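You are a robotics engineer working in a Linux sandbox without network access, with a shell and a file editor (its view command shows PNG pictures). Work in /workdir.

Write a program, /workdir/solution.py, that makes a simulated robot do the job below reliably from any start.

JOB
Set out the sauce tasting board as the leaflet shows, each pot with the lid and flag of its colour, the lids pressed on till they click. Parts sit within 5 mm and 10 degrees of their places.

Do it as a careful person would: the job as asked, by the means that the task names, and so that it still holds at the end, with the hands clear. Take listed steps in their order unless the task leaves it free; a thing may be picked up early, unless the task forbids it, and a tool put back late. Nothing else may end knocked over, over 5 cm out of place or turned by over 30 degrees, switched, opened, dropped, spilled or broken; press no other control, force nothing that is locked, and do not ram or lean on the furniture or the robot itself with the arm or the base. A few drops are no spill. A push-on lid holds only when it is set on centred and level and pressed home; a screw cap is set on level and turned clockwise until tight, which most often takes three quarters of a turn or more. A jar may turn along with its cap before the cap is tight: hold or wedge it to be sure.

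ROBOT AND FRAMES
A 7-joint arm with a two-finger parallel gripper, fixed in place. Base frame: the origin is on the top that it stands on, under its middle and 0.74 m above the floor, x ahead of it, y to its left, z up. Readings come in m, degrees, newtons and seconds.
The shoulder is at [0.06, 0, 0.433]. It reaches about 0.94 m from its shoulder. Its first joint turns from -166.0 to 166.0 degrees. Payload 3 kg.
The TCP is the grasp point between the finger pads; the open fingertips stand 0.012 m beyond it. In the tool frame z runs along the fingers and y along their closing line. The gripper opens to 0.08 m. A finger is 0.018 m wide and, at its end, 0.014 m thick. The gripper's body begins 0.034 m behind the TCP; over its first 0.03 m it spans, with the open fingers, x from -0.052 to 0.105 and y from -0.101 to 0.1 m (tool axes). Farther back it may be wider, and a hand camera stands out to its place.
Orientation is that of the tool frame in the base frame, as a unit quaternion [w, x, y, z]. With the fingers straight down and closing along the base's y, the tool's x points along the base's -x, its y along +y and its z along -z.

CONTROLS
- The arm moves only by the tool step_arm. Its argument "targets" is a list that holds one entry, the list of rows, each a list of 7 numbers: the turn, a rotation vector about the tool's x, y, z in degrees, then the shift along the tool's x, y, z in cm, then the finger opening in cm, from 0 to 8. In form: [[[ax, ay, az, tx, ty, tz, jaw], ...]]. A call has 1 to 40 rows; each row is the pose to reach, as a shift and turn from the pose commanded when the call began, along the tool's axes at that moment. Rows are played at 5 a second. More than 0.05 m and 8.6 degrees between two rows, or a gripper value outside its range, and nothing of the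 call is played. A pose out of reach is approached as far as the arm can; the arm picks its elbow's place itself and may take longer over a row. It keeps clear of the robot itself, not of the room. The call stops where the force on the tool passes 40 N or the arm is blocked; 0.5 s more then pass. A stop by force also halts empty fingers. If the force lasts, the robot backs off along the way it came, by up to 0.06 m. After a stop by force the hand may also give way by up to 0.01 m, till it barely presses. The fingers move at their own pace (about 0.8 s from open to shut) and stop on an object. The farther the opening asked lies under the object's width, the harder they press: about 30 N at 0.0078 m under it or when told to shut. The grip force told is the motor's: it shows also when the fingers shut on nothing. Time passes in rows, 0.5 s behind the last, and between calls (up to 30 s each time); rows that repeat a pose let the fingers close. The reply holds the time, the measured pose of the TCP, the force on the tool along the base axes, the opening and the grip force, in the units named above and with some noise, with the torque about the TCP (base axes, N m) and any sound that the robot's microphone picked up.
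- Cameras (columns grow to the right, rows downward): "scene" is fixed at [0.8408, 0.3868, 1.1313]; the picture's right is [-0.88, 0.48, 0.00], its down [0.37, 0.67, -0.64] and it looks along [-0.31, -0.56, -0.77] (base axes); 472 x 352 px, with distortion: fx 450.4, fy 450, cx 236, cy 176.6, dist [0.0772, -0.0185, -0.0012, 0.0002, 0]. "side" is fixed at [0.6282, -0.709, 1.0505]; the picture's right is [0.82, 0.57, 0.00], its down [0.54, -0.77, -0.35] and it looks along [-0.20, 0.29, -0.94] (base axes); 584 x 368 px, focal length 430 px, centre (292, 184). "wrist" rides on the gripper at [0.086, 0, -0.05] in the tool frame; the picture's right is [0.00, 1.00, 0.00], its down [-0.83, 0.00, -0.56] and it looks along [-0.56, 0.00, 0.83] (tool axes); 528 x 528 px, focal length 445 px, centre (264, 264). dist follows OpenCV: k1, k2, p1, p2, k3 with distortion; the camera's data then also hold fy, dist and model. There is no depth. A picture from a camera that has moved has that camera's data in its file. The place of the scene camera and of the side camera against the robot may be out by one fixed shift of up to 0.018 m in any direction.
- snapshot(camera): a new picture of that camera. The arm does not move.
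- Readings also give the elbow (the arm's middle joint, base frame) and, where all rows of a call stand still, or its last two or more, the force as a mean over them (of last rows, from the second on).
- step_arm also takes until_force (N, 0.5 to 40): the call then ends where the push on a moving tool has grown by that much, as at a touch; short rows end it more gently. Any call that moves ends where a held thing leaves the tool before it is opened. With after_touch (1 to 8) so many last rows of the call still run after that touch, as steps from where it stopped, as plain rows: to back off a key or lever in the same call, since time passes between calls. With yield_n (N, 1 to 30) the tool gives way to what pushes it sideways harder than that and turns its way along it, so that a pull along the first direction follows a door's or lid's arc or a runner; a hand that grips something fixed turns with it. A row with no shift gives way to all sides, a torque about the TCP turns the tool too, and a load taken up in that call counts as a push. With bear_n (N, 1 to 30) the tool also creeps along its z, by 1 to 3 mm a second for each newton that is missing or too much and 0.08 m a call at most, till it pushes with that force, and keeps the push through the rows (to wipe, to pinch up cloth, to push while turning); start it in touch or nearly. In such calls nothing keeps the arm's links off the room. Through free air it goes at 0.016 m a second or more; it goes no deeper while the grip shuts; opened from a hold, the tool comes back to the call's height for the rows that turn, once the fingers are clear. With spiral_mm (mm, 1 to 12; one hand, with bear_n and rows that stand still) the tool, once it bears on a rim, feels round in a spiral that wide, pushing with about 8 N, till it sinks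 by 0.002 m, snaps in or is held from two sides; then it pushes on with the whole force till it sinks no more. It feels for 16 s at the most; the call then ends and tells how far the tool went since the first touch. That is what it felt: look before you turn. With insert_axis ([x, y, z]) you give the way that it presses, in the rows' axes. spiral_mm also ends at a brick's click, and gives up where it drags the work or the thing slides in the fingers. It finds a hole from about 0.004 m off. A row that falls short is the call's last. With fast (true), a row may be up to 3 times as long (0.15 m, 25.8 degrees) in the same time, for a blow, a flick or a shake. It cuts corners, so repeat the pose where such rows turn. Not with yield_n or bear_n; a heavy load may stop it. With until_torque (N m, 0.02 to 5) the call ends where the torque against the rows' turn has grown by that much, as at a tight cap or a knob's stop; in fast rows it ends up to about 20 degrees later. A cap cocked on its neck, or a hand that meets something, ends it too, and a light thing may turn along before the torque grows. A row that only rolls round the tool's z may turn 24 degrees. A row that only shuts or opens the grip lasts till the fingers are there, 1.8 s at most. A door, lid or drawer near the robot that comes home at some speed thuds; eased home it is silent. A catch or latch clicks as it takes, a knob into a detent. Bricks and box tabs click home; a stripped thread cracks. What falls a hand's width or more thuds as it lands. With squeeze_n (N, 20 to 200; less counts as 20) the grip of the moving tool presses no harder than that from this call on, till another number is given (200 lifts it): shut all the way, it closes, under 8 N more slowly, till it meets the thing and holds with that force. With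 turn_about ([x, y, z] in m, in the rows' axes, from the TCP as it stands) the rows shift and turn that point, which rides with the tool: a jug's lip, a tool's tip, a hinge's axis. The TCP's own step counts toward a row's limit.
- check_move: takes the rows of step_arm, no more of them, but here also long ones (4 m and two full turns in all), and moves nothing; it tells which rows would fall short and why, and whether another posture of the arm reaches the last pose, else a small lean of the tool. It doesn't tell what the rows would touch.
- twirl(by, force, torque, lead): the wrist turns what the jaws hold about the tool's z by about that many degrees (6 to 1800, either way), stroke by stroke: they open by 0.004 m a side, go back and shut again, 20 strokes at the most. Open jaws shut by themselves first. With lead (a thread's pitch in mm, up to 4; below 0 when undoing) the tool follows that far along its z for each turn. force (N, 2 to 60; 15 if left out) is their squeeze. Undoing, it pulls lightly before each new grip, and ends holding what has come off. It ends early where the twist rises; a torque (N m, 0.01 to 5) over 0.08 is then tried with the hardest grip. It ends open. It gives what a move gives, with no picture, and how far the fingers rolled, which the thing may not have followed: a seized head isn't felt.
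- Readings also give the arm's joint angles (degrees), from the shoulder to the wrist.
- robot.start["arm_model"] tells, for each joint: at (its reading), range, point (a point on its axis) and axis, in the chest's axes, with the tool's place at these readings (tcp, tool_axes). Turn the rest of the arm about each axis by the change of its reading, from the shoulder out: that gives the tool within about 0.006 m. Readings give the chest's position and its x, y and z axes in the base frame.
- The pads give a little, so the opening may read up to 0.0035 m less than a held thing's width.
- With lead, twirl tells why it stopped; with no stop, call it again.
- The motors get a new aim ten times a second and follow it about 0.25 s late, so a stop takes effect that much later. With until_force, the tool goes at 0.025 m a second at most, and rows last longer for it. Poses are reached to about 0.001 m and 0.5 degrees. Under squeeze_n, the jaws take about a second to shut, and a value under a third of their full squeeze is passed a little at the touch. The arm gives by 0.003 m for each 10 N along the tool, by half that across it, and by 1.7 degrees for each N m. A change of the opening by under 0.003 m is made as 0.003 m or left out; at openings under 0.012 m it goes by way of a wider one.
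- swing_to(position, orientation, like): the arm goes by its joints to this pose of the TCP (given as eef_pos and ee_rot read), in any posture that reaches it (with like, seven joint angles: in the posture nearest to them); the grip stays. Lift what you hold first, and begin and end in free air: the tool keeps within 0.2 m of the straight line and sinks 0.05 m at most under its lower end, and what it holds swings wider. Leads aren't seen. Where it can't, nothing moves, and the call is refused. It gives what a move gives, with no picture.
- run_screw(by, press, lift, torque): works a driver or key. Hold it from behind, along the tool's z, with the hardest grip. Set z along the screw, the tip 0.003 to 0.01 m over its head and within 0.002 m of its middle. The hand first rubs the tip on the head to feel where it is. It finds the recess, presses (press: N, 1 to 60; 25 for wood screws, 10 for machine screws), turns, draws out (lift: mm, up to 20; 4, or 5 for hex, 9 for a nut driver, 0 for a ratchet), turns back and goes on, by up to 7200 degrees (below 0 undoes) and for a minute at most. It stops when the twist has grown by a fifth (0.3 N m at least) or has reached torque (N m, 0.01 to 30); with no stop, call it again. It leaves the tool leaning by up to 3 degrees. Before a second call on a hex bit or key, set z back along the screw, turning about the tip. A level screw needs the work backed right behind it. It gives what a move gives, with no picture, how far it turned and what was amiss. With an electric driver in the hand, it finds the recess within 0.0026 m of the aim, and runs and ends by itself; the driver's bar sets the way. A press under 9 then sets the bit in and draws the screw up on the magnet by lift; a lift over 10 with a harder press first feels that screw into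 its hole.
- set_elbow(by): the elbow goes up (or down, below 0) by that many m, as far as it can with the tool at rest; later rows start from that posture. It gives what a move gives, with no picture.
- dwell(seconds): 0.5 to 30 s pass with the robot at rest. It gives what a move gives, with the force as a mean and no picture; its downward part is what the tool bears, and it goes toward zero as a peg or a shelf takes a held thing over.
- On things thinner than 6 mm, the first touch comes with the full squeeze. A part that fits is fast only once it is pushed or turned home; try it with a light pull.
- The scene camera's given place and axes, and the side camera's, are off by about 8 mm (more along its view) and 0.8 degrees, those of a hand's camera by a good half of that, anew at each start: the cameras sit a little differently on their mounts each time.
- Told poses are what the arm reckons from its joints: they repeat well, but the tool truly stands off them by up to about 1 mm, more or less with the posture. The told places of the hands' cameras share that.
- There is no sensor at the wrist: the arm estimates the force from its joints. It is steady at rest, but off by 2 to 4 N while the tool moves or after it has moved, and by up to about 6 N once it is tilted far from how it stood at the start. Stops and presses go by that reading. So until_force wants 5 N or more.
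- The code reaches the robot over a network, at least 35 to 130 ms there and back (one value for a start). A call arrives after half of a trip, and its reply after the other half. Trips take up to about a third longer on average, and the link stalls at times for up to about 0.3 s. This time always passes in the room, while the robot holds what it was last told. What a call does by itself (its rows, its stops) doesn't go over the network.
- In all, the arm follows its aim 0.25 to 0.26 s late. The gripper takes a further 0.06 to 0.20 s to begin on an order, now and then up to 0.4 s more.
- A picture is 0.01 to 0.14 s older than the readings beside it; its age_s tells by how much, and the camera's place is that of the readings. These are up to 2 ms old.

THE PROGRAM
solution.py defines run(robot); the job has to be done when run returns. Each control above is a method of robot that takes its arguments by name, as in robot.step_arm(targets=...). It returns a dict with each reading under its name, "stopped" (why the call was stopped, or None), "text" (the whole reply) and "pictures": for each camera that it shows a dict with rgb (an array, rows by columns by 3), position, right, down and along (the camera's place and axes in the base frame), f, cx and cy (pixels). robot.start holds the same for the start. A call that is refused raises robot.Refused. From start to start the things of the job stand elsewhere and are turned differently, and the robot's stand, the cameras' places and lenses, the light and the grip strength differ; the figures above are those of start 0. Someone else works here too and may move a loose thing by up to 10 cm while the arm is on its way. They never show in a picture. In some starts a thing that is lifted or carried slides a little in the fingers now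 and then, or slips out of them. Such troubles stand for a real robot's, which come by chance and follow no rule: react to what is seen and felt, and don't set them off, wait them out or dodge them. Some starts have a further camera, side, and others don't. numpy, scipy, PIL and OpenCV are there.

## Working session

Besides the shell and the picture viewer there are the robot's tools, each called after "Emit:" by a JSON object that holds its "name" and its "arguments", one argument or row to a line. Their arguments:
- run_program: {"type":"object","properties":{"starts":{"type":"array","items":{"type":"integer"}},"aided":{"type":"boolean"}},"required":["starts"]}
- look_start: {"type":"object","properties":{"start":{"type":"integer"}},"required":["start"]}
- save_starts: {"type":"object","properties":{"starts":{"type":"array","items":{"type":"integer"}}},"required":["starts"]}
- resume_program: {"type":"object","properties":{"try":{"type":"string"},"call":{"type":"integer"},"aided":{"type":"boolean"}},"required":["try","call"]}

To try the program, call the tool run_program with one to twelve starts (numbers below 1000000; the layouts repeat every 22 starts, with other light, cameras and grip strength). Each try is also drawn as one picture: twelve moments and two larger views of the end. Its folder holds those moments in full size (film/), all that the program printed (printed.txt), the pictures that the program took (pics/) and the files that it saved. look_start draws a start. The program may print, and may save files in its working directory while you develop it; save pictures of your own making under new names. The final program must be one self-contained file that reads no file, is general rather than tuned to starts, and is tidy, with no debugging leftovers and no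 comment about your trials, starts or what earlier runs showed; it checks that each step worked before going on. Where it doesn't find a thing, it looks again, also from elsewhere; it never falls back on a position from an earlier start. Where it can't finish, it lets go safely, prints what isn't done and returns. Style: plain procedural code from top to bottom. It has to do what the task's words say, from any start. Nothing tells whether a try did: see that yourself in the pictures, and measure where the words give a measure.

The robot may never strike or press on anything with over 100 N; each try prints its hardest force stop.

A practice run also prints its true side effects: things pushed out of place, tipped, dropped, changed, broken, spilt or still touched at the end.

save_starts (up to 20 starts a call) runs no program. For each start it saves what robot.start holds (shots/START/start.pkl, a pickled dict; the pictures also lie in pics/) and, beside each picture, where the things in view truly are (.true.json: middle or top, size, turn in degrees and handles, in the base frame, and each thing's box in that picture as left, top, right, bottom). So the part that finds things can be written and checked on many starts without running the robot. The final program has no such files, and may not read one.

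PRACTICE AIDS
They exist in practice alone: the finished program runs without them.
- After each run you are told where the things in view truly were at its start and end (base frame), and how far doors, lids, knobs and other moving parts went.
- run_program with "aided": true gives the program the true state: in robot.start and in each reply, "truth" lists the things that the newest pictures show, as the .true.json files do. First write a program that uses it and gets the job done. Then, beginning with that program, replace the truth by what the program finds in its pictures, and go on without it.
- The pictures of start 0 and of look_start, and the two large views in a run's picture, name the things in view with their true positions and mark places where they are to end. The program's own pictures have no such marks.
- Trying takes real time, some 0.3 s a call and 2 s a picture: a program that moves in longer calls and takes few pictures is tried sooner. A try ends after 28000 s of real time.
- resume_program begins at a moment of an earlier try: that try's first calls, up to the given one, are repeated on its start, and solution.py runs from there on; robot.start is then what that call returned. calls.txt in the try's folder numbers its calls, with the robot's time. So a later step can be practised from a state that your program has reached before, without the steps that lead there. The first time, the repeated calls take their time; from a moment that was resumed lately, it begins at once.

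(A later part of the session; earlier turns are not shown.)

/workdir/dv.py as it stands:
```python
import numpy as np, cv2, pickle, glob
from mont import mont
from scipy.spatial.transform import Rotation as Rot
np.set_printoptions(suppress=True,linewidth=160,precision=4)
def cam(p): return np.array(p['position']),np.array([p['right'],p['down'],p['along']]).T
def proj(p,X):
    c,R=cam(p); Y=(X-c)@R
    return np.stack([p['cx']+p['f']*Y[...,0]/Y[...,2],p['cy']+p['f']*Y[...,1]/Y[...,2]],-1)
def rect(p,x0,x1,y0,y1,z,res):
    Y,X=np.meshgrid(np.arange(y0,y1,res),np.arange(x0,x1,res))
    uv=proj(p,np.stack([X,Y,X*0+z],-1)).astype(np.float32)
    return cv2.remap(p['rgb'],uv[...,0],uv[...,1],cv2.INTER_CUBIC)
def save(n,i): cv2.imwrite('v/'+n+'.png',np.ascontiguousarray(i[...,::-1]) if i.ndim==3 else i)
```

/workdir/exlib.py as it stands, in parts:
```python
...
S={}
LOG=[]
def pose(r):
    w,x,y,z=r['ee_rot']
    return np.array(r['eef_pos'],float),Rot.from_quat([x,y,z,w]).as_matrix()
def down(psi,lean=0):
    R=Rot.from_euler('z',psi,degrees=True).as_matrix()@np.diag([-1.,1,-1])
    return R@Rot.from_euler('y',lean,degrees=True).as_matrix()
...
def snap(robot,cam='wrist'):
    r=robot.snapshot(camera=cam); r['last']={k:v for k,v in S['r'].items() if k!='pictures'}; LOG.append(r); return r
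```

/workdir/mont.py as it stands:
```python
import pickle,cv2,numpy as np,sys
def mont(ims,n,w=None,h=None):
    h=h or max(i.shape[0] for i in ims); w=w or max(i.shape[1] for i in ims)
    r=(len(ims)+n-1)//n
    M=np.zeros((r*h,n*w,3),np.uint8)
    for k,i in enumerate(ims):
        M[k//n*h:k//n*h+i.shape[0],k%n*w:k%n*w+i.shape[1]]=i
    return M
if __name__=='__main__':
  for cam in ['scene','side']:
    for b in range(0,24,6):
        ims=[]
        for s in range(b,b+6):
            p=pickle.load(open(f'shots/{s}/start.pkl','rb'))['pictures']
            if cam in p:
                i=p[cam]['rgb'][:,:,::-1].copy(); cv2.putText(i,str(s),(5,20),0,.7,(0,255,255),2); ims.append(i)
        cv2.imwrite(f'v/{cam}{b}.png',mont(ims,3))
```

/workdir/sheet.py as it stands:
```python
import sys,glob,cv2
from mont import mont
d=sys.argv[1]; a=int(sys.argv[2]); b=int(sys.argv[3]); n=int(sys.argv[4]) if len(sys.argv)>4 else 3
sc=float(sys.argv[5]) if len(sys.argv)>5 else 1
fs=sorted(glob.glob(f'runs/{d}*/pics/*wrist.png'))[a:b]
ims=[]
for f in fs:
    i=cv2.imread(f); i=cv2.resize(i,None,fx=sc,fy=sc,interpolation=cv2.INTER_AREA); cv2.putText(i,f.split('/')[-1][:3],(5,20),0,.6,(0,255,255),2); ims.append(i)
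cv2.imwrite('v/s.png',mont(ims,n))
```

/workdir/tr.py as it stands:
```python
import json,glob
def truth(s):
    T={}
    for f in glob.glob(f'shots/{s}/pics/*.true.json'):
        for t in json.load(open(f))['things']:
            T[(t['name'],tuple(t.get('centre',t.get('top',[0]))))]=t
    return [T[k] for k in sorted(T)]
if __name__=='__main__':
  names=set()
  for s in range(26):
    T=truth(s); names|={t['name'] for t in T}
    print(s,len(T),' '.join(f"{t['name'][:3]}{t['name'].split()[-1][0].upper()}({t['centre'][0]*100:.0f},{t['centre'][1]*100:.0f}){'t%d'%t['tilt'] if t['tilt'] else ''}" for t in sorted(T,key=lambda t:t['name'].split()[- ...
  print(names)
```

View /workdir/v/a.png

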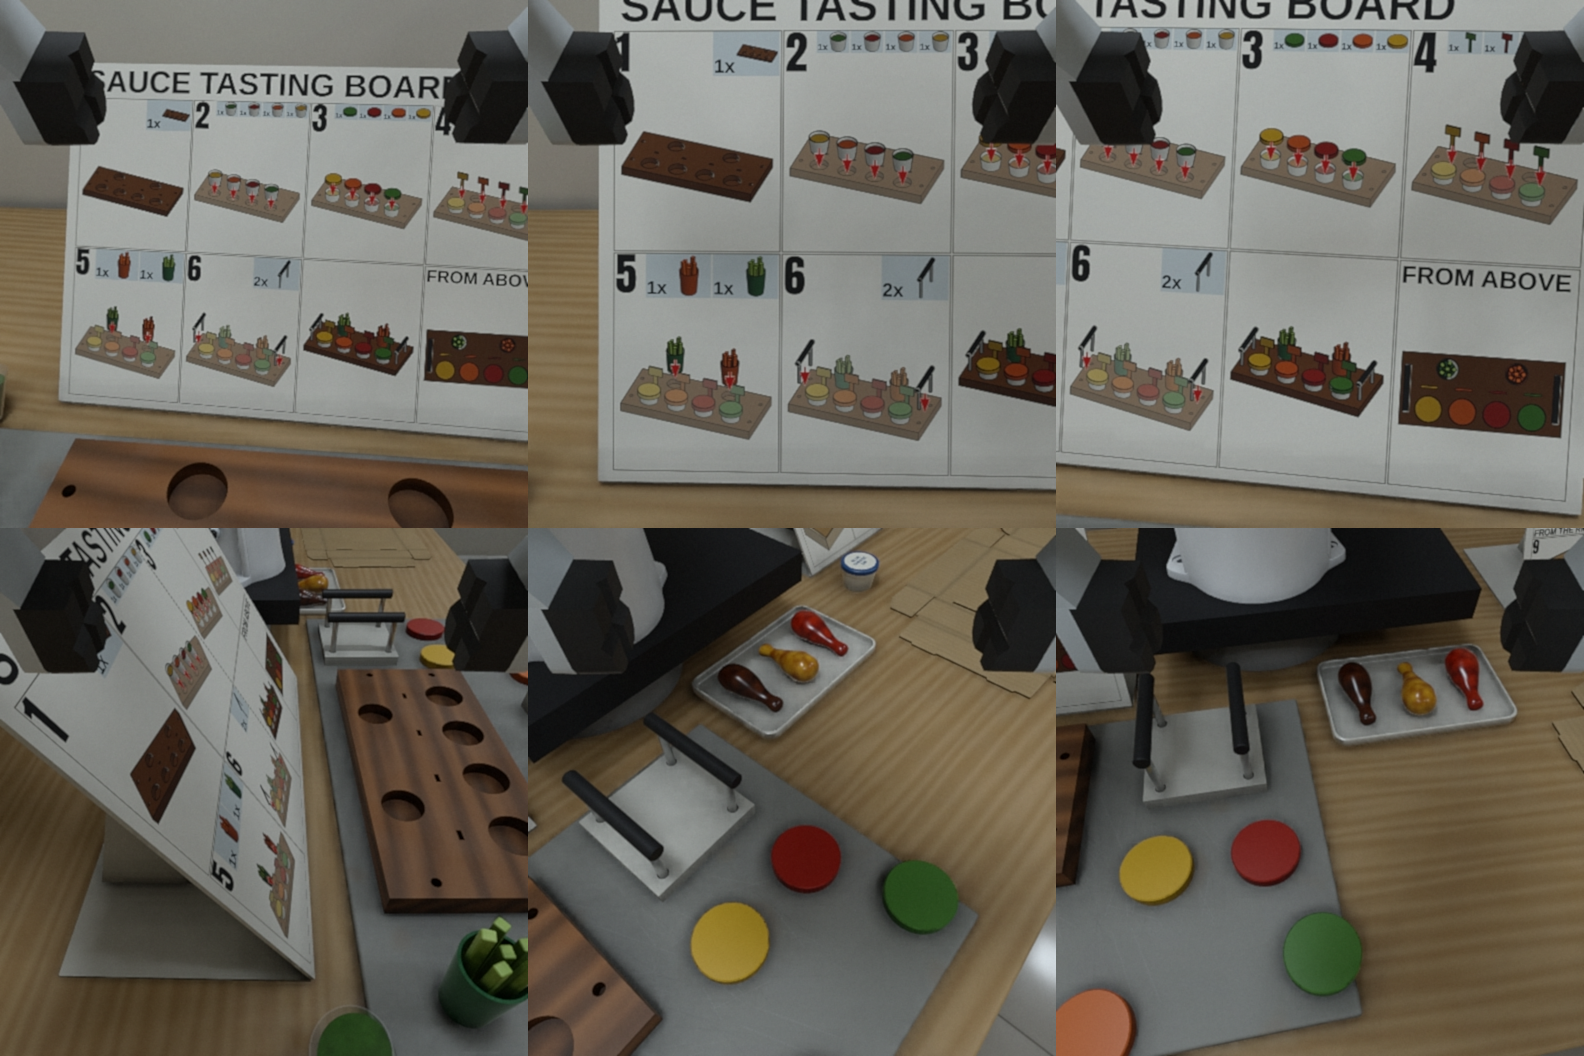

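View /workdir/v/b.png

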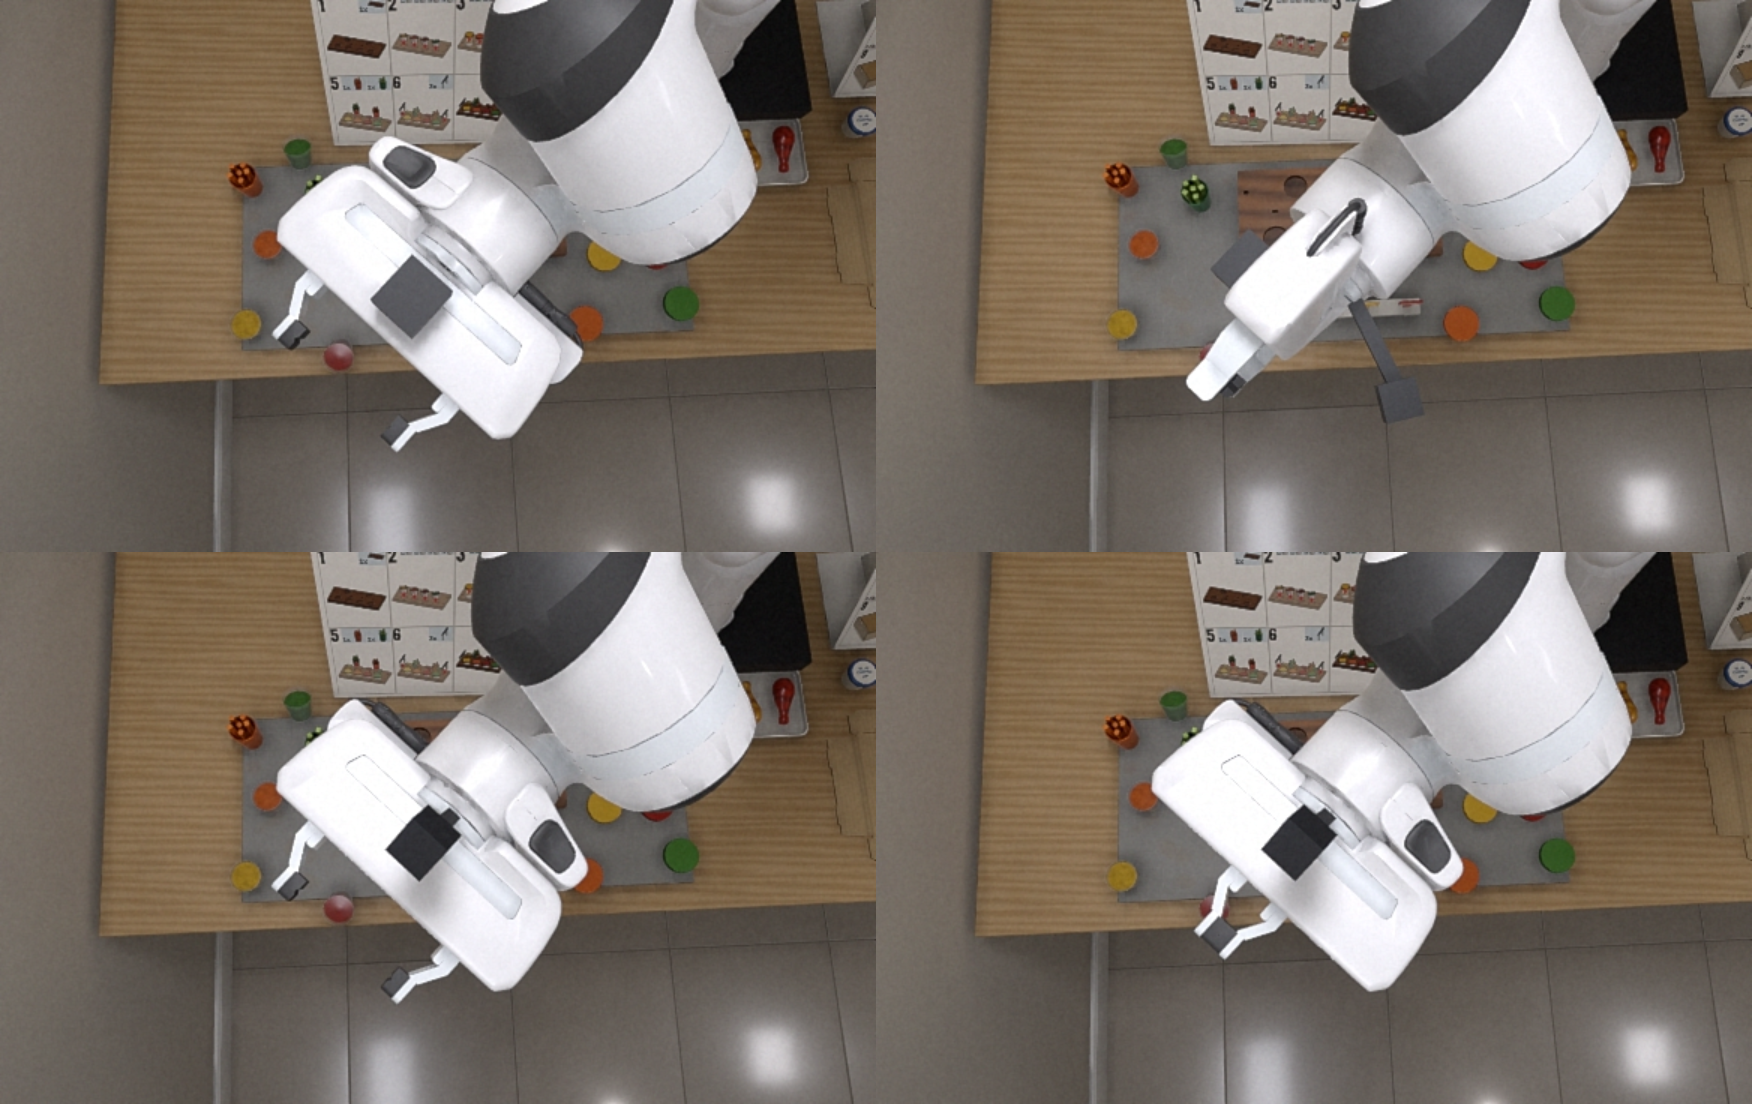

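```bash
cd /workdir
cat exlib.py - > solution.py <<'E'
def go(robot,p,R,jaw=None,step=0.04,hold=2,tag='',**kw):
    p0,R0=S['cmd']; p=np.array(p,float)
    if jaw is not None: S['jaw']=jaw
    d=R0.T@(p-p0); rv=Rot.from_matrix(R0.T@R).as_rotvec(degrees=True)
    n=int(max(1,np.ceil(np.linalg.norm(d)/step),np.ceil(np.linalg.norm(rv)/8)))
    rows=[[*map(float,rv*k/n),*map(float,d*100*k/n),S['jaw']] for k in range(1,n+1)]
    rows+=[rows[-1]]*hold
    r=robot.step_arm(targets=[rows],**kw); S['r']=r
    p1,R1=pose(r)
    S['cmd']=(p,R) if not r['stopped'] and 'bear_n' not in kw else (p1,R1)
    extra=[l for l in r['text'].split('\n') if l.split(':')[0] not in ('t','moment','eef_pos','ee_rot','contact_force','elbow','chest position','chest axes','width','finger_force',"joints allow a turn about the tool's z of",'joint angles')]
    print(tag,np.round(p,4),'err',np.round((p1-p)*1000,1),np.round(Rot.from_matrix(R1@R.T).as_rotvec(degrees=True),2),r['contact_force'],r['width'],r['finger_force'],extra)
    return r
def tell(r,name):
    print('   ',[(t['centre'],t['yaw'],t['tilt']) for t in r['truth'] if t['name']==name])
def run(robot):
    S['r']=robot.start; S['cmd']=pose(robot.start); S['jaw']=8
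    T={t['name']:np.array(t['centre']) for t in robot.start['truth']}
    D=down(-90); B=np.array([0.2775,-0.36,0]); Z=np.array([0,0,1.])
    go(robot,[0.3,-0.4,0.3],D); snap(robot)
    go(robot,[0.3,-0.4,0.3],D,hold=8)
    for d in ([.0003,0,0],[.0006,0,0],[.0006,.0005,0],[.0006,.001,0],[0,0,0],[0,0,-.01],[0,0,-.02],[0,0,-.01]):
        go(robot,np.array([0.3,-0.4,0.3])+d,D)
    def pickplace(name,zg,R,place,zp,jaw,jaw2,sq,R2=None,force=8):
        R2=R if R2 is None else R2
        print(name)
        p=T[name].copy(); p[2]=zg
        go(robot,[*p[:2],0.18],R,jaw=jaw); snap(robot)
        go(robot,p+Z*0.05,R); r=snap(robot); tell(r,name)
        if name!='board handle':
            for t in r['truth']:
                if t['name']==name: p[:2]=t['centre'][:2]
            go(robot,p+Z*0.05,R)
        go(robot,p,R,step=0.015); snap(robot)
        go(robot,p,R,jaw=0,hold=6,squeeze_n=sq,tag='shut'); tell(snap(robot),name)
        go(robot,p+Z*0.04,R,step=0.01)
        go(robot,[*p[:2],0.18],R); tell(snap(robot),name)
        q=B+[*place,zp]
        go(robot,[*q[:2],0.18],R2)
        go(robot,q+Z*0.032,R2); tell(snap(robot),name)
        go(robot,q-Z*0.01,R2,step=0.003,until_force=force,tag='touch'); tell(snap(robot),name)
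        if 'lid' in name or 'handle' in name or 'flag' in name:
            for k in range(5):
                r=go(robot,S['cmd'][0]-Z*0.0015,R2,hold=3,tag='press')
                if r['contact_force'][2]>28: break
            tell(snap(robot),name)
        S['cmd']=S['cmd']
        go(robot,pose(S['r'])[0],R2,tag='relax')
        go(robot,S['cmd'][0],R2,jaw=jaw2,hold=5,tag='open'); tell(snap(robot),name)
        go(robot,[*q[:2],0.18],R2); tell(snap(robot),name)
    try:
        pickplace('ginger sauce pot',0.04,D,(0.042,-0.036),0.052,7,6.5,20)
        pickplace('orange pot lid',0.024,D,(0.042,-0.036),0.068,8,7.5,30)
        pickplace('orange flag',0.08,D,(-0.006,-0.036),0.084,2.5,2.,30)
        pickplace('celery cup',0.072,down(0),(-0.048,-0.072),0.084,7,6.5,20)
        pickplace('board handle',0.074,down(0),(0,0.156),0.08,3.5,2.5,40)
    finally:
        pickle.dump(LOG,open('log.pkl','wb'))
        print('.'*2500)
E
```

```text
(no output)
```

Emit:
{"name": "run_program", "arguments": {
  "starts": [2],
  "aided": true
}}

```text
start 2: the program ran to its end; ended at 163 s after 138 calls; force stops 0; side effects: none; picture: runs/006_start2/film.png
truly, at the start (base frame, m): maple sauce pot middle [0.45, -0.722, 0.031], turned -170.0 degrees; yellow flag middle [0.44, -0.326, 0.05], turned 90.0 degrees; ginger sauce pot middle [0.319, -0.687, 0.031], turned 35.0 degrees; orange flag middle [0.44, -0.462, 0.05], turned 90.0 degrees; chilli sauce pot middle [0.504, -0.574, 0.027], turned -112.0 degrees; red flag middle [0.44, -0.258, 0.05], turned 90.0 degrees; herb sauce pot middle [0.156, -0.638, 0.027], turned -173.0 degrees; green flag middle [0.44, -0.394, 0.05], turned 90.0 degrees; celery cup middle [0.24, -0.597, 0.055], turned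 90.0 degrees; carrot cup middle [0.208, -0.722, 0.055], turned -131.0 degrees; board handle middle [0.238, -0.12, 0.046], turned 90.0 degrees; board handle middle [0.238, -0.04, 0.046], turned 90.0 degrees; yellow pot lid middle [0.355, -0.123, 0.016], turned 90.0 degrees; orange pot lid middle [0.471, -0.165, 0.016], turned 145.0 degrees; red pot lid middle [0.355, -0.033, 0.016], turned 90.0 degrees; green pot lid middle [0.445, -0.001, 0.016], turned 147.0 degrees
truly, at the end (base frame, m): maple sauce pot middle [0.45, -0.722, 0.031], turned -170.0 degrees; yellow flag middle [0.44, -0.326, 0.05], turned 90.0 degrees; ginger sauce pot middle [0.318, -0.396, 0.043], turned 35.0 degrees; orange flag middle [0.226, -0.396, 0.038], turned 89.0 degrees; chilli sauce pot middle [0.504, -0.574, 0.027], turned -112.0 degrees; red flag middle [0.44, -0.258, 0.05], turned 90.0 degrees; herb sauce pot middle [0.156, -0.638, 0.027], turned -173.0 degrees; green flag middle [0.44, -0.394, 0.05], turned 90.0 degrees; celery cup middle [0.227, -0.432, 0.067], turned 90.0 degrees; carrot cup middle [0.208, -0.722, 0.055], turned -131.0 degrees; board handle middle [0.238, -0.12, 0.046], turned 90.0 degrees; board handle middle [0.238, -0.04, 0.046], turned 90.0 degrees; yellow pot lid middle [0.355, -0.123, 0.016], turned 90.0 degrees; orange pot lid middle [0.318, -0.396, 0.063], turned 145.0 degrees; red pot lid middle [0.355, -0.033, 0.016], turned 90.0 degrees; green pot lid middle [0.445, -0.001, 0.016], turned 147.0 degrees
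................................................................................................................................................................................................................................................................................................................................................................................................................................................................................................................................................................................................................................................................................................................................................................................................................................................................................................................................................................................................................................................................................................................................................................................................................................................................................................................................................................................................................................................................................................................................................................................................................................................................................................................................................................................................................................................................................................................................................................................................................................................................................................................................................................................................................................................................................................................................................................................................................................................................................................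...................................................................................................
```

```bash
cd /workdir; cut -c1-260 runs/006_start2/printed.txt | sed 's/  */ /g; s/mean force/mf/' | head -n -1 | grep -v '0.18 *\] err'
```

```text
 [ 0.3 -0.4 0.3] err [ 0.2 0.2 -0.2] [-0.08 0.08 0.16] [-1.8, 0.2, -0.6] 0.08 0.0 ['mf: [-1.66, 0.14, -0.57]']
 [ 0.3 -0.4 0.3] err [ 0.1 0.2 -0.2] [-0.08 0.08 0.16] [-1.9, 0.2, -0.7] 0.08 0.1 ['mf: [-1.81, 0.22, -0.67]']
 [ 0.3003 -0.4 0.3 ] err [-0.2 0.2 -0.2] [-0.08 0.08 0.16] [-1.8, 0.2, -0.6] 0.08 0.1 ['mf: [-1.82, 0.22, -0.68]']
 [ 0.3006 -0.4 0.3 ] err [-0.5 0.2 -0.2] [-0.08 0.08 0.16] [-1.8, 0.2, -0.7] 0.08 0.1 ['mf: [-1.82, 0.23, -0.68]']
 [ 0.3006 -0.3995 0.3 ] err [-0.5 -0.3 -0.2] [-0.08 0.08 0.16] [-1.8, 0.2, -0.7] 0.08 0.0 ['mf: [-1.81, 0.23, -0.67]']
 [ 0.3006 -0.399 0.3 ] err [ 0.1 -0.1 -0.3] [-0.08 0.08 0.16] [-1.6, 0.4, -0.2] 0.08 0.1 ['mf: [-1.65, 0.37, -0.23]']
 [ 0.3 -0.4 0.3] err [ 0. 0.2 -0.2] [-0.08 0.08 0.16] [-1.4, 0.8, -0.1] 0.08 0.2 ['mf: [-1.43, 0.75, -0.07]']
 [ 0.3 -0.4 0.29] err [-0.1 0.1 -0.5] [-0.08 0.08 0.16] [0.7, 0.4, -0.2] 0.08 0.1 ['mf: [0.7, 0.41, -0.19]']
 [ 0.3 -0.4 0.28] err [-0.4 0.2 -0.1] [-0.08 0.08 0.16] [-0.8, -0.2, 0.5] 0.08 0.0 ['mf: [-0.88, -0.23, 0.45]']
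 [ 0.3 -0.4 0.29] err [-0.2 0.1 0.2] [-0.08 0.08 0.16] [0.0, -0.6, -0.1] 0.08 0.2 ['mf: [-0.11, -0.43, -0.33]']
ginger sauce pot
 [ 0.319 -0.687 0.09 ] err [ 0. -0.4 0.6] [-0.08 0.08 0.16] [0.4, 0.8, -0.9] 0.0701 0.0 ['mf: [0.18, 0.62, -0.59]']
 [([0.319, -0.687, 0.031], 35.0, 0)]
 [ 0.319 -0.687 0.09 ] err [ 0.1 -0.4 0.7] [-0.08 0.08 0.16] [0.5, 0.8, -0.8] 0.0701 0.1 ['mf: [0.47, 0.82, -0.85]']
 [ 0.319 -0.687 0.04 ] err [ 0. -0.1 0.2] [-0.08 0.08 0.16] [-0.4, -0.7, -0.1] 0.0701 0.0 ['mf: [-0.35, -0.87, -0.18]']
shut [ 0.319 -0.687 0.04 ] err [ 0.1 -0.1 0.2] [-0.08 0.08 0.16] [-0.4, -0.7, -0.1] 0.0505 16.5 ['mf: [-0.36, -0.74, -0.09]']
 [([0.319, -0.687, 0.031], 36.0, 0)]
 [ 0.319 -0.687 0.08 ] err [-0.2 -0.1 0.3] [-0.08 0.08 0.16] [-0.3, -1.1, -2.0] 0.0505 17.1 ['mf: [-0.12, -0.86, -1.99]']
 [([0.319, -0.687, 0.171], 36.0, 0)]
 [ 0.3195 -0.396 0.084 ] err [ 0.1 -0. -0.3] [-0.08 0.08 0.16] [-0.8, 0.5, -0.3] 0.0505 17.1 ['mf: [-0.47, 0.07, -0.66]']
 [([0.319, -0.396, 0.075], 36.0, 0)]
touch [ 0.3195 -0.396 0.042 ] err [-1.3 -0.3 10.2] [-0.16 0.16 0.16] [-0.7, 0.0, -0.4] 0.0505 20.5 ["stopped in row 13: the force on the tool changed by as much as was asked; the commanded pose now lies on the row's line, as far along as the tool got"]
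 [([0.318, -0.396, 0.043], 35.0, 0)]
relax [ 0.3182 -0.3963 0.0522] err [0.1 0.1 0.1] [ 0. 0. -0.16] [-3.7, -0.4, -0.3] 0.0505 21.1 ['mf: [-3.73, -0.53, -0.14]']
open [ 0.3182 -0.3963 0.0522] err [-0.1 0. 0. ] [ 0. -0.16 -0.16] [0.5, 0.0, -1.1] 0.0654 0.0 ['mf: [0.3, 0.01, -1.14]']
 [([0.318, -0.396, 0.043], 35.0, 0)]
 [([0.318, -0.396, 0.043], 35.0, 0)]
orange pot lid
 [ 0.471 -0.165 0.074] err [ 1.1 -0.2 0.6] [ 0.08 -0.08 -0.16] [0.1, -0.5, -0.5] 0.08 0.1 ['mf: [0.54, -0.55, -0.96]']
 [([0.471, -0.165, 0.016], 145.0, 0)]
 [ 0.471 -0.165 0.074] err [ 1.2 -0.2 0.7] [ 0.08 -0.08 -0.16] [0.1, -0.6, -0.5] 0.08 0.0 ['mf: [0.16, -0.57, -0.49]']
 [ 0.471 -0.165 0.024] err [1.4 0.1 0.5] [ 0.08 -0.08 -0.16] [-1.1, -0.6, 1.0] 0.08 0.1 ['mf: [-1.01, -0.59, 0.8]']
shut [ 0.471 -0.165 0.024] err [1.4 0.1 0.5] [ 0. -0.16 -0.16] [-1.1, -0.6, 1.0] 0.0567 24.1 ['mf: [-1.11, -0.56, 1.02]']
 [([0.472, -0.165, 0.016], 145.0, 0)]
 [ 0.471 -0.165 0.064] err [1.4 0.1 0.4] [ 0.08 -0.08 -0.16] [-0.5, -0.6, -1.5] 0.0567 24.7 ['mf: [-0.55, -0.47, -1.48]']
 [([0.472, -0.166, 0.172], 145.0, 0)]
 [ 0.3195 -0.396 0.1 ] err [ 0.8 -0. 0. ] [ 0. -0.16 -0.16] [0.1, 0.1, -0.1] 0.0567 24.7 ['mf: [0.04, 0.0, -0.47]']
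 [([0.32, -0.396, 0.091], 145.0, 0)]
touch [ 0.3195 -0.396 0.058 ] err [ 1.1 -0.4 20.5] [ 0.16 0. -0.16] [-1.3, -0.8, -1.4] 0.0567 25.0 ["stopped in row 10: the force on the tool changed by as much as was asked; the commanded pose now lies on the row's line, as far along as the tool got"]
 [([0.32, -0.396, 0.07], 145.0, 0)]
press [ 0.3206 -0.3964 0.077 ] err [0.5 0.5 1.4] [-0. 0.16 -0.16] [-2.2, -0.6, 2.9] 0.0567 24.6 ['mf: [-2.18, -0.69, 2.43]']
press [ 0.3206 -0.3964 0.0755] err [0.5 0.4 2.8] [-0. 0.16 -0.16] [-2.9, 0.2, 5.7] 0.0567 25.1 ['mf: [-2.86, 0.23, 5.73]']
press [ 0.3206 -0.3964 0.074 ] err [0.6 0.2 4.4] [-0. 0.32 -0.16] [-3.4, 1.2, 8.5] 0.0567 24.6 ['mf: [-3.46, 1.15, 8.46]']
press [ 0.3206 -0.3964 0.0725] err [0.6 0.2 5.7] [-0.08 0.41 -0.16] [-4.6, 2.5, 13.4] 0.0567 24.3 ['mf: [-4.48, 2.7, 13.75]']
press [ 0.3206 -0.3964 0.071 ] err [0.6 0.1 7.2] [-0.08 0.41 -0.16] [-4.9, 3.4, 16.6] 0.0567 24.9 ['mf: [-5.03, 3.44, 16.45]']
 [([0.321, -0.396, 0.069], 145.0, 1)]
relax [ 0.3212 -0.3963 0.0782] err [0. 0.8 0.2] [ 0. 0. -0.08] [-1.8, -1.6, -0.6] 0.0567 24.9 ['mf: [-1.78, -1.62, -0.45]']
open [ 0.3212 -0.3963 0.0782] err [0. 0.8 0.2] [ 0. 0. -0.08] [-1.0, -1.2, -1.8] 0.0747 0.0 ['mf: [-1.08, -1.22, -1.71]']
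 [([0.321, -0.395, 0.066], 144.0, 12)]
 [([0.321, -0.395, 0.066], 144.0, 12)]
orange flag
 [ 0.44 -0.462 0.13 ] err [0.3 0.7 0.6] [0.16 0. 0.16] [-0.9, -0.7, -0.8] 0.0257 0.0 ['mf: [-0.56, -0.56, -0.78]']
 [([0.44, -0.462, 0.05], 90.0, 0)]
 [ 0.44 -0.462 0.13 ] err [0.2 0.7 0.5] [0.16 0. 0.16] [-0.9, -0.7, -0.8] 0.0257 0.1 ['mf: [-0.9, -0.69, -0.78]']
 [ 0.44 -0.462 0.08 ] err [0. 0.4 0.3] [ 0.08 -0.08 0.16] [0.0, -0.1, 0.0] 0.0257 0.0 ['mf: [-0.07, -0.25, -0.09]']
shut [ 0.44 -0.462 0.08 ] err [0.1 0.3 0.3] [ 0.08 -0.08 0.16] [0.0, -0.2, 0.0] 0.0037 25.7 ['mf: [0.01, -0.14, 0.01]']
 [([0.44, -0.462, 0.05], 90.0, 0)]
 [ 0.44 -0.462 0.12 ] err [-0.5 1.1 0.4] [ 0.08 -0.08 0.16] [-0.5, -0.7, -1.1] 0.0037 24.7 ['mf: [-0.65, -0.9, -1.2]']
 [([0.439, -0.462, 0.15], 90.0, 0)]
 [ 0.2715 -0.396 0.116 ] err [ 0.2 0.7 -0.2] [ 0.08 -0.08 0.16] [0.2, 0.4, -0.3] 0.0037 26.0 ['mf: [0.28, 0.08, -0.41]']
 [([0.271, -0.396, 0.085], 90.0, 0)]
touch [ 0.2715 -0.396 0.074 ] err [-0.2 0.4 32.5] [ 0.08 -0.08 0.16] [-1.2, 0.1, 1.5] 0.0037 25.7 ["stopped in row 5: the force on the tool changed by as much as was asked; the commanded pose now lies on the row's line, as far along as the tool got"]
 [([0.271, -0.396, 0.076], 90.0, 0)]
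press [ 0.2713 -0.3956 0.105 ] err [ 0.1 -0.1 1.5] [ 0.24 -0.08 0.16] [-1.4, 0.5, 3.2] 0.0037 25.5 ['mf: [-1.41, 0.53, 3.15]']
press [ 0.2713 -0.3956 0.1035] err [ 0.3 -0.4 2.9] [0.16 0. 0.16] [-1.9, 1.7, 8.4] 0.0037 25.0 ['mf: [-2.01, 1.83, 8.52]']
press [ 0.2713 -0.3956 0.102 ] err [ 0.8 -0.9 4.4] [0.32 0. 0.16] [-2.2, 1.9, 10.8] 0.0037 25.7 ['mf: [-2.22, 2.13, 10.87]']
press [ 0.2713 -0.3956 0.1005] err [ 0.8 -1. 5.8] [ 0. -0.16 -0.16] [-2.2, 2.0, 15.2] 0.0037 25.6 ['mf: [-2.03, 2.04, 15.39]']
press [ 0.2713 -0.3956 0.099 ] err [ 1. -1.1 7.3] [-0.16 -0. -0.16] [-2.5, 1.6, 17.4] 0.0037 25.4 ['mf: [-2.49, 1.76, 17.42]']
 [([0.272, -0.397, 0.076], 90.0, 0)]
relax [ 0.2723 -0.3967 0.1063] err [ 0. -0.1 0.2] [ 0. 0. -0.16] [-1.8, 0.2, 0.5] 0.0037 25.6 ['mf: [-1.77, 0.16, 0.79]']
open [ 0.2723 -0.3967 0.1063] err [ 0. -0.1 0.1] [ 0. 0. -0.16] [-1.6, 0.1, -0.1] 0.0195 0.1 ['mf: [-1.62, 0.14, -0.06]']
 [([0.268, -0.397, 0.076], 90.0, 6)]
 [([0.226, -0.396, 0.038], 89.0, 90)]
celery cup
 [ 0.24 -0.597 0.122] err [ 0.3 0.2 -0.1] [-0.34 0. -0.34] [-0.4, 0.8, -2.0] 0.0698 0.0 ['mf: [-0.51, 0.28, -2.0]']
 [([0.24, -0.597, 0.055], 90.0, 0)]
 [ 0.24 -0.597 0.122] err [0.2 0.3 0. ] [-0.23 0. -0.34] [-0.4, 0.8, -2.1] 0.0698 0.1 ['mf: [-0.45, 0.83, -2.05]']
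 [ 0.24 -0.597 0.072] err [0. 0.5 0.4] [-0.34 0. -0.34] [-0.6, 0.7, 0.2] 0.0698 0.0 ['mf: [-0.48, 0.61, 0.18]']
shut [ 0.24 -0.597 0.072] err [0. 0.4 0.4] [-0.34 -0.11 -0.34] [-0.6, 0.7, 0.3] 0.045 20.2 ['mf: [-0.58, 0.65, 0.21]']
 [([0.24, -0.597, 0.055], 90.0, 0)]
 [ 0.24 -0.597 0.112] err [-0.8 0.1 0.4] [-0.34 -0.11 -0.34] [0.2, 0.1, -1.7] 0.045 19.3 ['mf: [0.08, 0.04, -1.81]']
 [([0.24, -0.597, 0.163], 90.0, 0)]
 [ 0.2295 -0.432 0.116 ] err [-0.1 0.8 -0.3] [-0.34 -0.11 -0.34] [-0.3, -1.0, -0.2] 0.045 20.0 ['mf: [-0.37, -1.31, -0.49]']
 [([0.229, -0.431, 0.099], 90.0, 0)]
touch [ 0.2295 -0.432 0.074 ] err [-0.3 0. 10.9] [-0.23 0. -0.34] [-2.5, 0.7, 0.3] 0.045 20.0 ["stopped in row 12: the force on the tool changed by as much as was asked; the commanded pose now lies on the row's line, as far along as the tool got"]
 [([0.229, -0.432, 0.068], 90.0, 2)]
relax [ 0.2292 -0.432 0.0849] err [-0.2 -0.2 0. ] [ 0.23 -0.23 0.23] [-2.6, 0.0, -0.2] 0.045 20.6 ['mf: [-2.67, 0.08, -0.17]']
open [ 0.2292 -0.432 0.0849] err [ 0.4 0.5 -0.4] [ 0.23 -0.23 0.23] [-1.9, 0.5, -0.1] 0.0648 0.0 ['mf: [-2.02, 0.46, -0.1]']
 [([0.227, -0.432, 0.067], 90.0, 0)]
 [([0.227, -0.432, 0.067], 90.0, 0)]
board handle
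 [ 0.238 -0.04 0.124] err [ -2.7 -137.7 -0.6] [ 0.23 -0.34 0. ] [-0.2, -0.2, -0.5] 0.0344 0.1 ['mf: [-0.07, -0.24, -1.04]']
 [([0.238, -0.12, 0.046], 90.0, 0), ([0.238, -0.04, 0.046], 90.0, 0)]
 [ 0.238 -0.04 0.074] err [ -2.7 -138.3 -0.3] [ 0.23 -0.34 0. ] [-0.6, -0.1, 0.3] 0.0344 0.1 ['mf: [-0.62, -0.07, 0.13]']
shut [ 0.238 -0.04 0.074] err [ -2.7 -138.3 -0.3] [ 0.23 -0.34 0.46] [-0.8, -0.4, 0.3] 0.0 29.4 ['mf: [-0.77, -0.37, 0.33]']
 [([0.238, -0.12, 0.046], 90.0, 0), ([0.238, -0.04, 0.046], 90.0, 0)]
 [ 0.238 -0.04 0.114] err [ -2.8 -137.9 -0.4] [ 0.23 -0.34 0.46] [-1.1, 0.3, -1.1] 0.0 29.8 ['mf: [-1.11, 0.36, -1.17]']
 [([0.238, -0.12, 0.046], 90.0, 0), ([0.238, -0.04, 0.046], 90.0, 0)]
 [ 0.2775 -0.204 0.112 ] err [ -1.5 -137.6 -1.3] [ 0.34 -0.11 0.11] [0.2, -0.5, 0.4] 0.0 29.8 ['mf: [0.6, -0.88, -0.24]']
 [([0.238, -0.12, 0.046], 90.0, 0), ([0.238, -0.04, 0.046], 90.0, 0)]
touch [ 0.2775 -0.204 0.07 ] err [ -1.6 -137.8 -0.9] [ 0.34 -0.11 0.11] [-0.4, -0.2, 0.7] 0.0 28.9 ['mf: [-0.32, -0.2, 0.67]']
 [([0.238, -0.12, 0.046], 90.0, 0), ([0.238, -0.04, 0.046], 90.0, 0)]
press [ 0.2775 -0.204 0.0685] err [-1.500e+00 -1.378e+02 -1.000e-01] [ 0.34 -0.11 0.11] [-0.4, -0.2, 0.9] 0.0 30.0 ['mf: [-0.34, -0.23, 0.86]']
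press [ 0.2775 -0.204 0.067 ] err [ -1.6 -137.8 -1. ] [ 0.34 -0.11 0.11] [-0.4, 0.4, -0.3] 0.0 30.0 ['mf: [-0.41, 0.29, -0.18]']
press [ 0.2775 -0.204 0.0655] err [ -1.6 -137.8 -0.5] [ 0.34 -0.11 0.11] [-0.4, 0.3, 0.1] 0.0 29.9 ['mf: [-0.45, 0.32, 0.02]']
press [ 0.2775 -0.204 0.064 ] err [ -1.6 -137.8 -0.8] [ 0.34 -0.11 0.11] [-0.2, 0.5, 0.4] 0.0 29.7 ['mf: [-0.16, 0.46, 0.39]']
press [ 0.2775 -0.204 0.0625] err [ -1.3 -137.8 -0.6] [ 0.34 -0.11 0.11] [-0.3, 0.5, 0.8] 0.0 29.3 ['mf: [-0.33, 0.59, 0.74]']
 [([0.238, -0.12, 0.046], 90.0, 0), ([0.238, -0.04, 0.046], 90.0, 0)]
relax [ 0.2762 -0.3418 0.0619] err [ -0.6 -104. -0.7] [0.46 0. 0.11] [-1.1, 0.7, -0.4] 0.0 29.7 ['out of reach, approached as far as the arm can: row 4 (row 4: joint 1, 2 at its end (1 is at the shoulder); short by 0.034 m and 0.0 degrees)']
open [ 0.2762 -0.3418 0.0619] err [ -0.5 -103.9 -0.6] [-0.11 0.23 0.11] [-1.1, -0.2, -0.6] 0.0251 0.1 ['mf: [-1.08, -0.05, -0.63]']
 [([0.238, -0.12, 0.046], 90.0, 0), ([0.238, -0.04, 0.046], 90.0, 0)]
 [([0.238, -0.12, 0.046], 90.0, 0), ([0.238, -0.04, 0.046], 90.0, 0)]
```

```bash
cd /workdir; grep -n -i 'click\|sound\|heard\|reach\|thud' runs/006_start2/printed.txt | cut -c1-420; python3 -c "
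from dv import *
L=pickle.load(open('runs/006_start2/log.pkl','rb'))
for i,r in enumerate(L):
    t=[(t['centre'],t['tilt']) for t in r['truth'] if t['name']=='orange pot lid']
    if 15<i<30: print(i,r['last']['t'],t)
W=[r['pictures']['wrist']['rgb'] for r in L]
save('a',mont([W[k] for k in (2,4,6,7,11,12,15,16,18,21,25,26)],4))
"
```

```text
108: [ 0.238 -0.04   0.18 ] err [  -3.2 -138.5   -0.2] [ 0.23 -0.34  0.  ] [-0.8, -0.1, -1.2] 0.0344 0.0 ['out of reach, approached as far as the arm can: row 7 (row 7: joint 4 at its end (1 is at the shoulder); short by 0.021 m and 0.0 degrees)']
128:relax [ 0.2762 -0.3418  0.0619] err [  -0.6 -104.    -0.7] [0.46 0.   0.11] [-1.1, 0.7, -0.4] 0.0 29.7 ['out of reach, approached as far as the arm can: row 4 (row 4: joint 1, 2 at its end (1 is at the shoulder); short by 0.034 m and 0.0 degrees)']
16 62.7 [([0.32, -0.396, 0.07], 0)]
17 69.8 [([0.321, -0.396, 0.069], 1)]
18 73.1 [([0.321, -0.395, 0.066], 12)]
19 74.7 [([0.321, -0.395, 0.066], 12)]
20 76.6 [([0.321, -0.395, 0.066], 12)]
21 78.1 [([0.321, -0.395, 0.066], 12)]
22 81.1 [([0.321, -0.395, 0.066], 12)]
23 83.8 [([0.321, -0.395, 0.066], 12)]
24 87.1 [([0.321, -0.395, 0.066], 11)]
25 90.5 [([0.321, -0.395, 0.066], 11)]
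26 92.4 [([0.32, -0.395, 0.066], 11)]
27 99.4 [([0.318, -0.396, 0.063], 0)]
28 102.7 [([0.318, -0.396, 0.063], 0)]
29 104.2 [([0.318, -0.396, 0.063], 0)]
```

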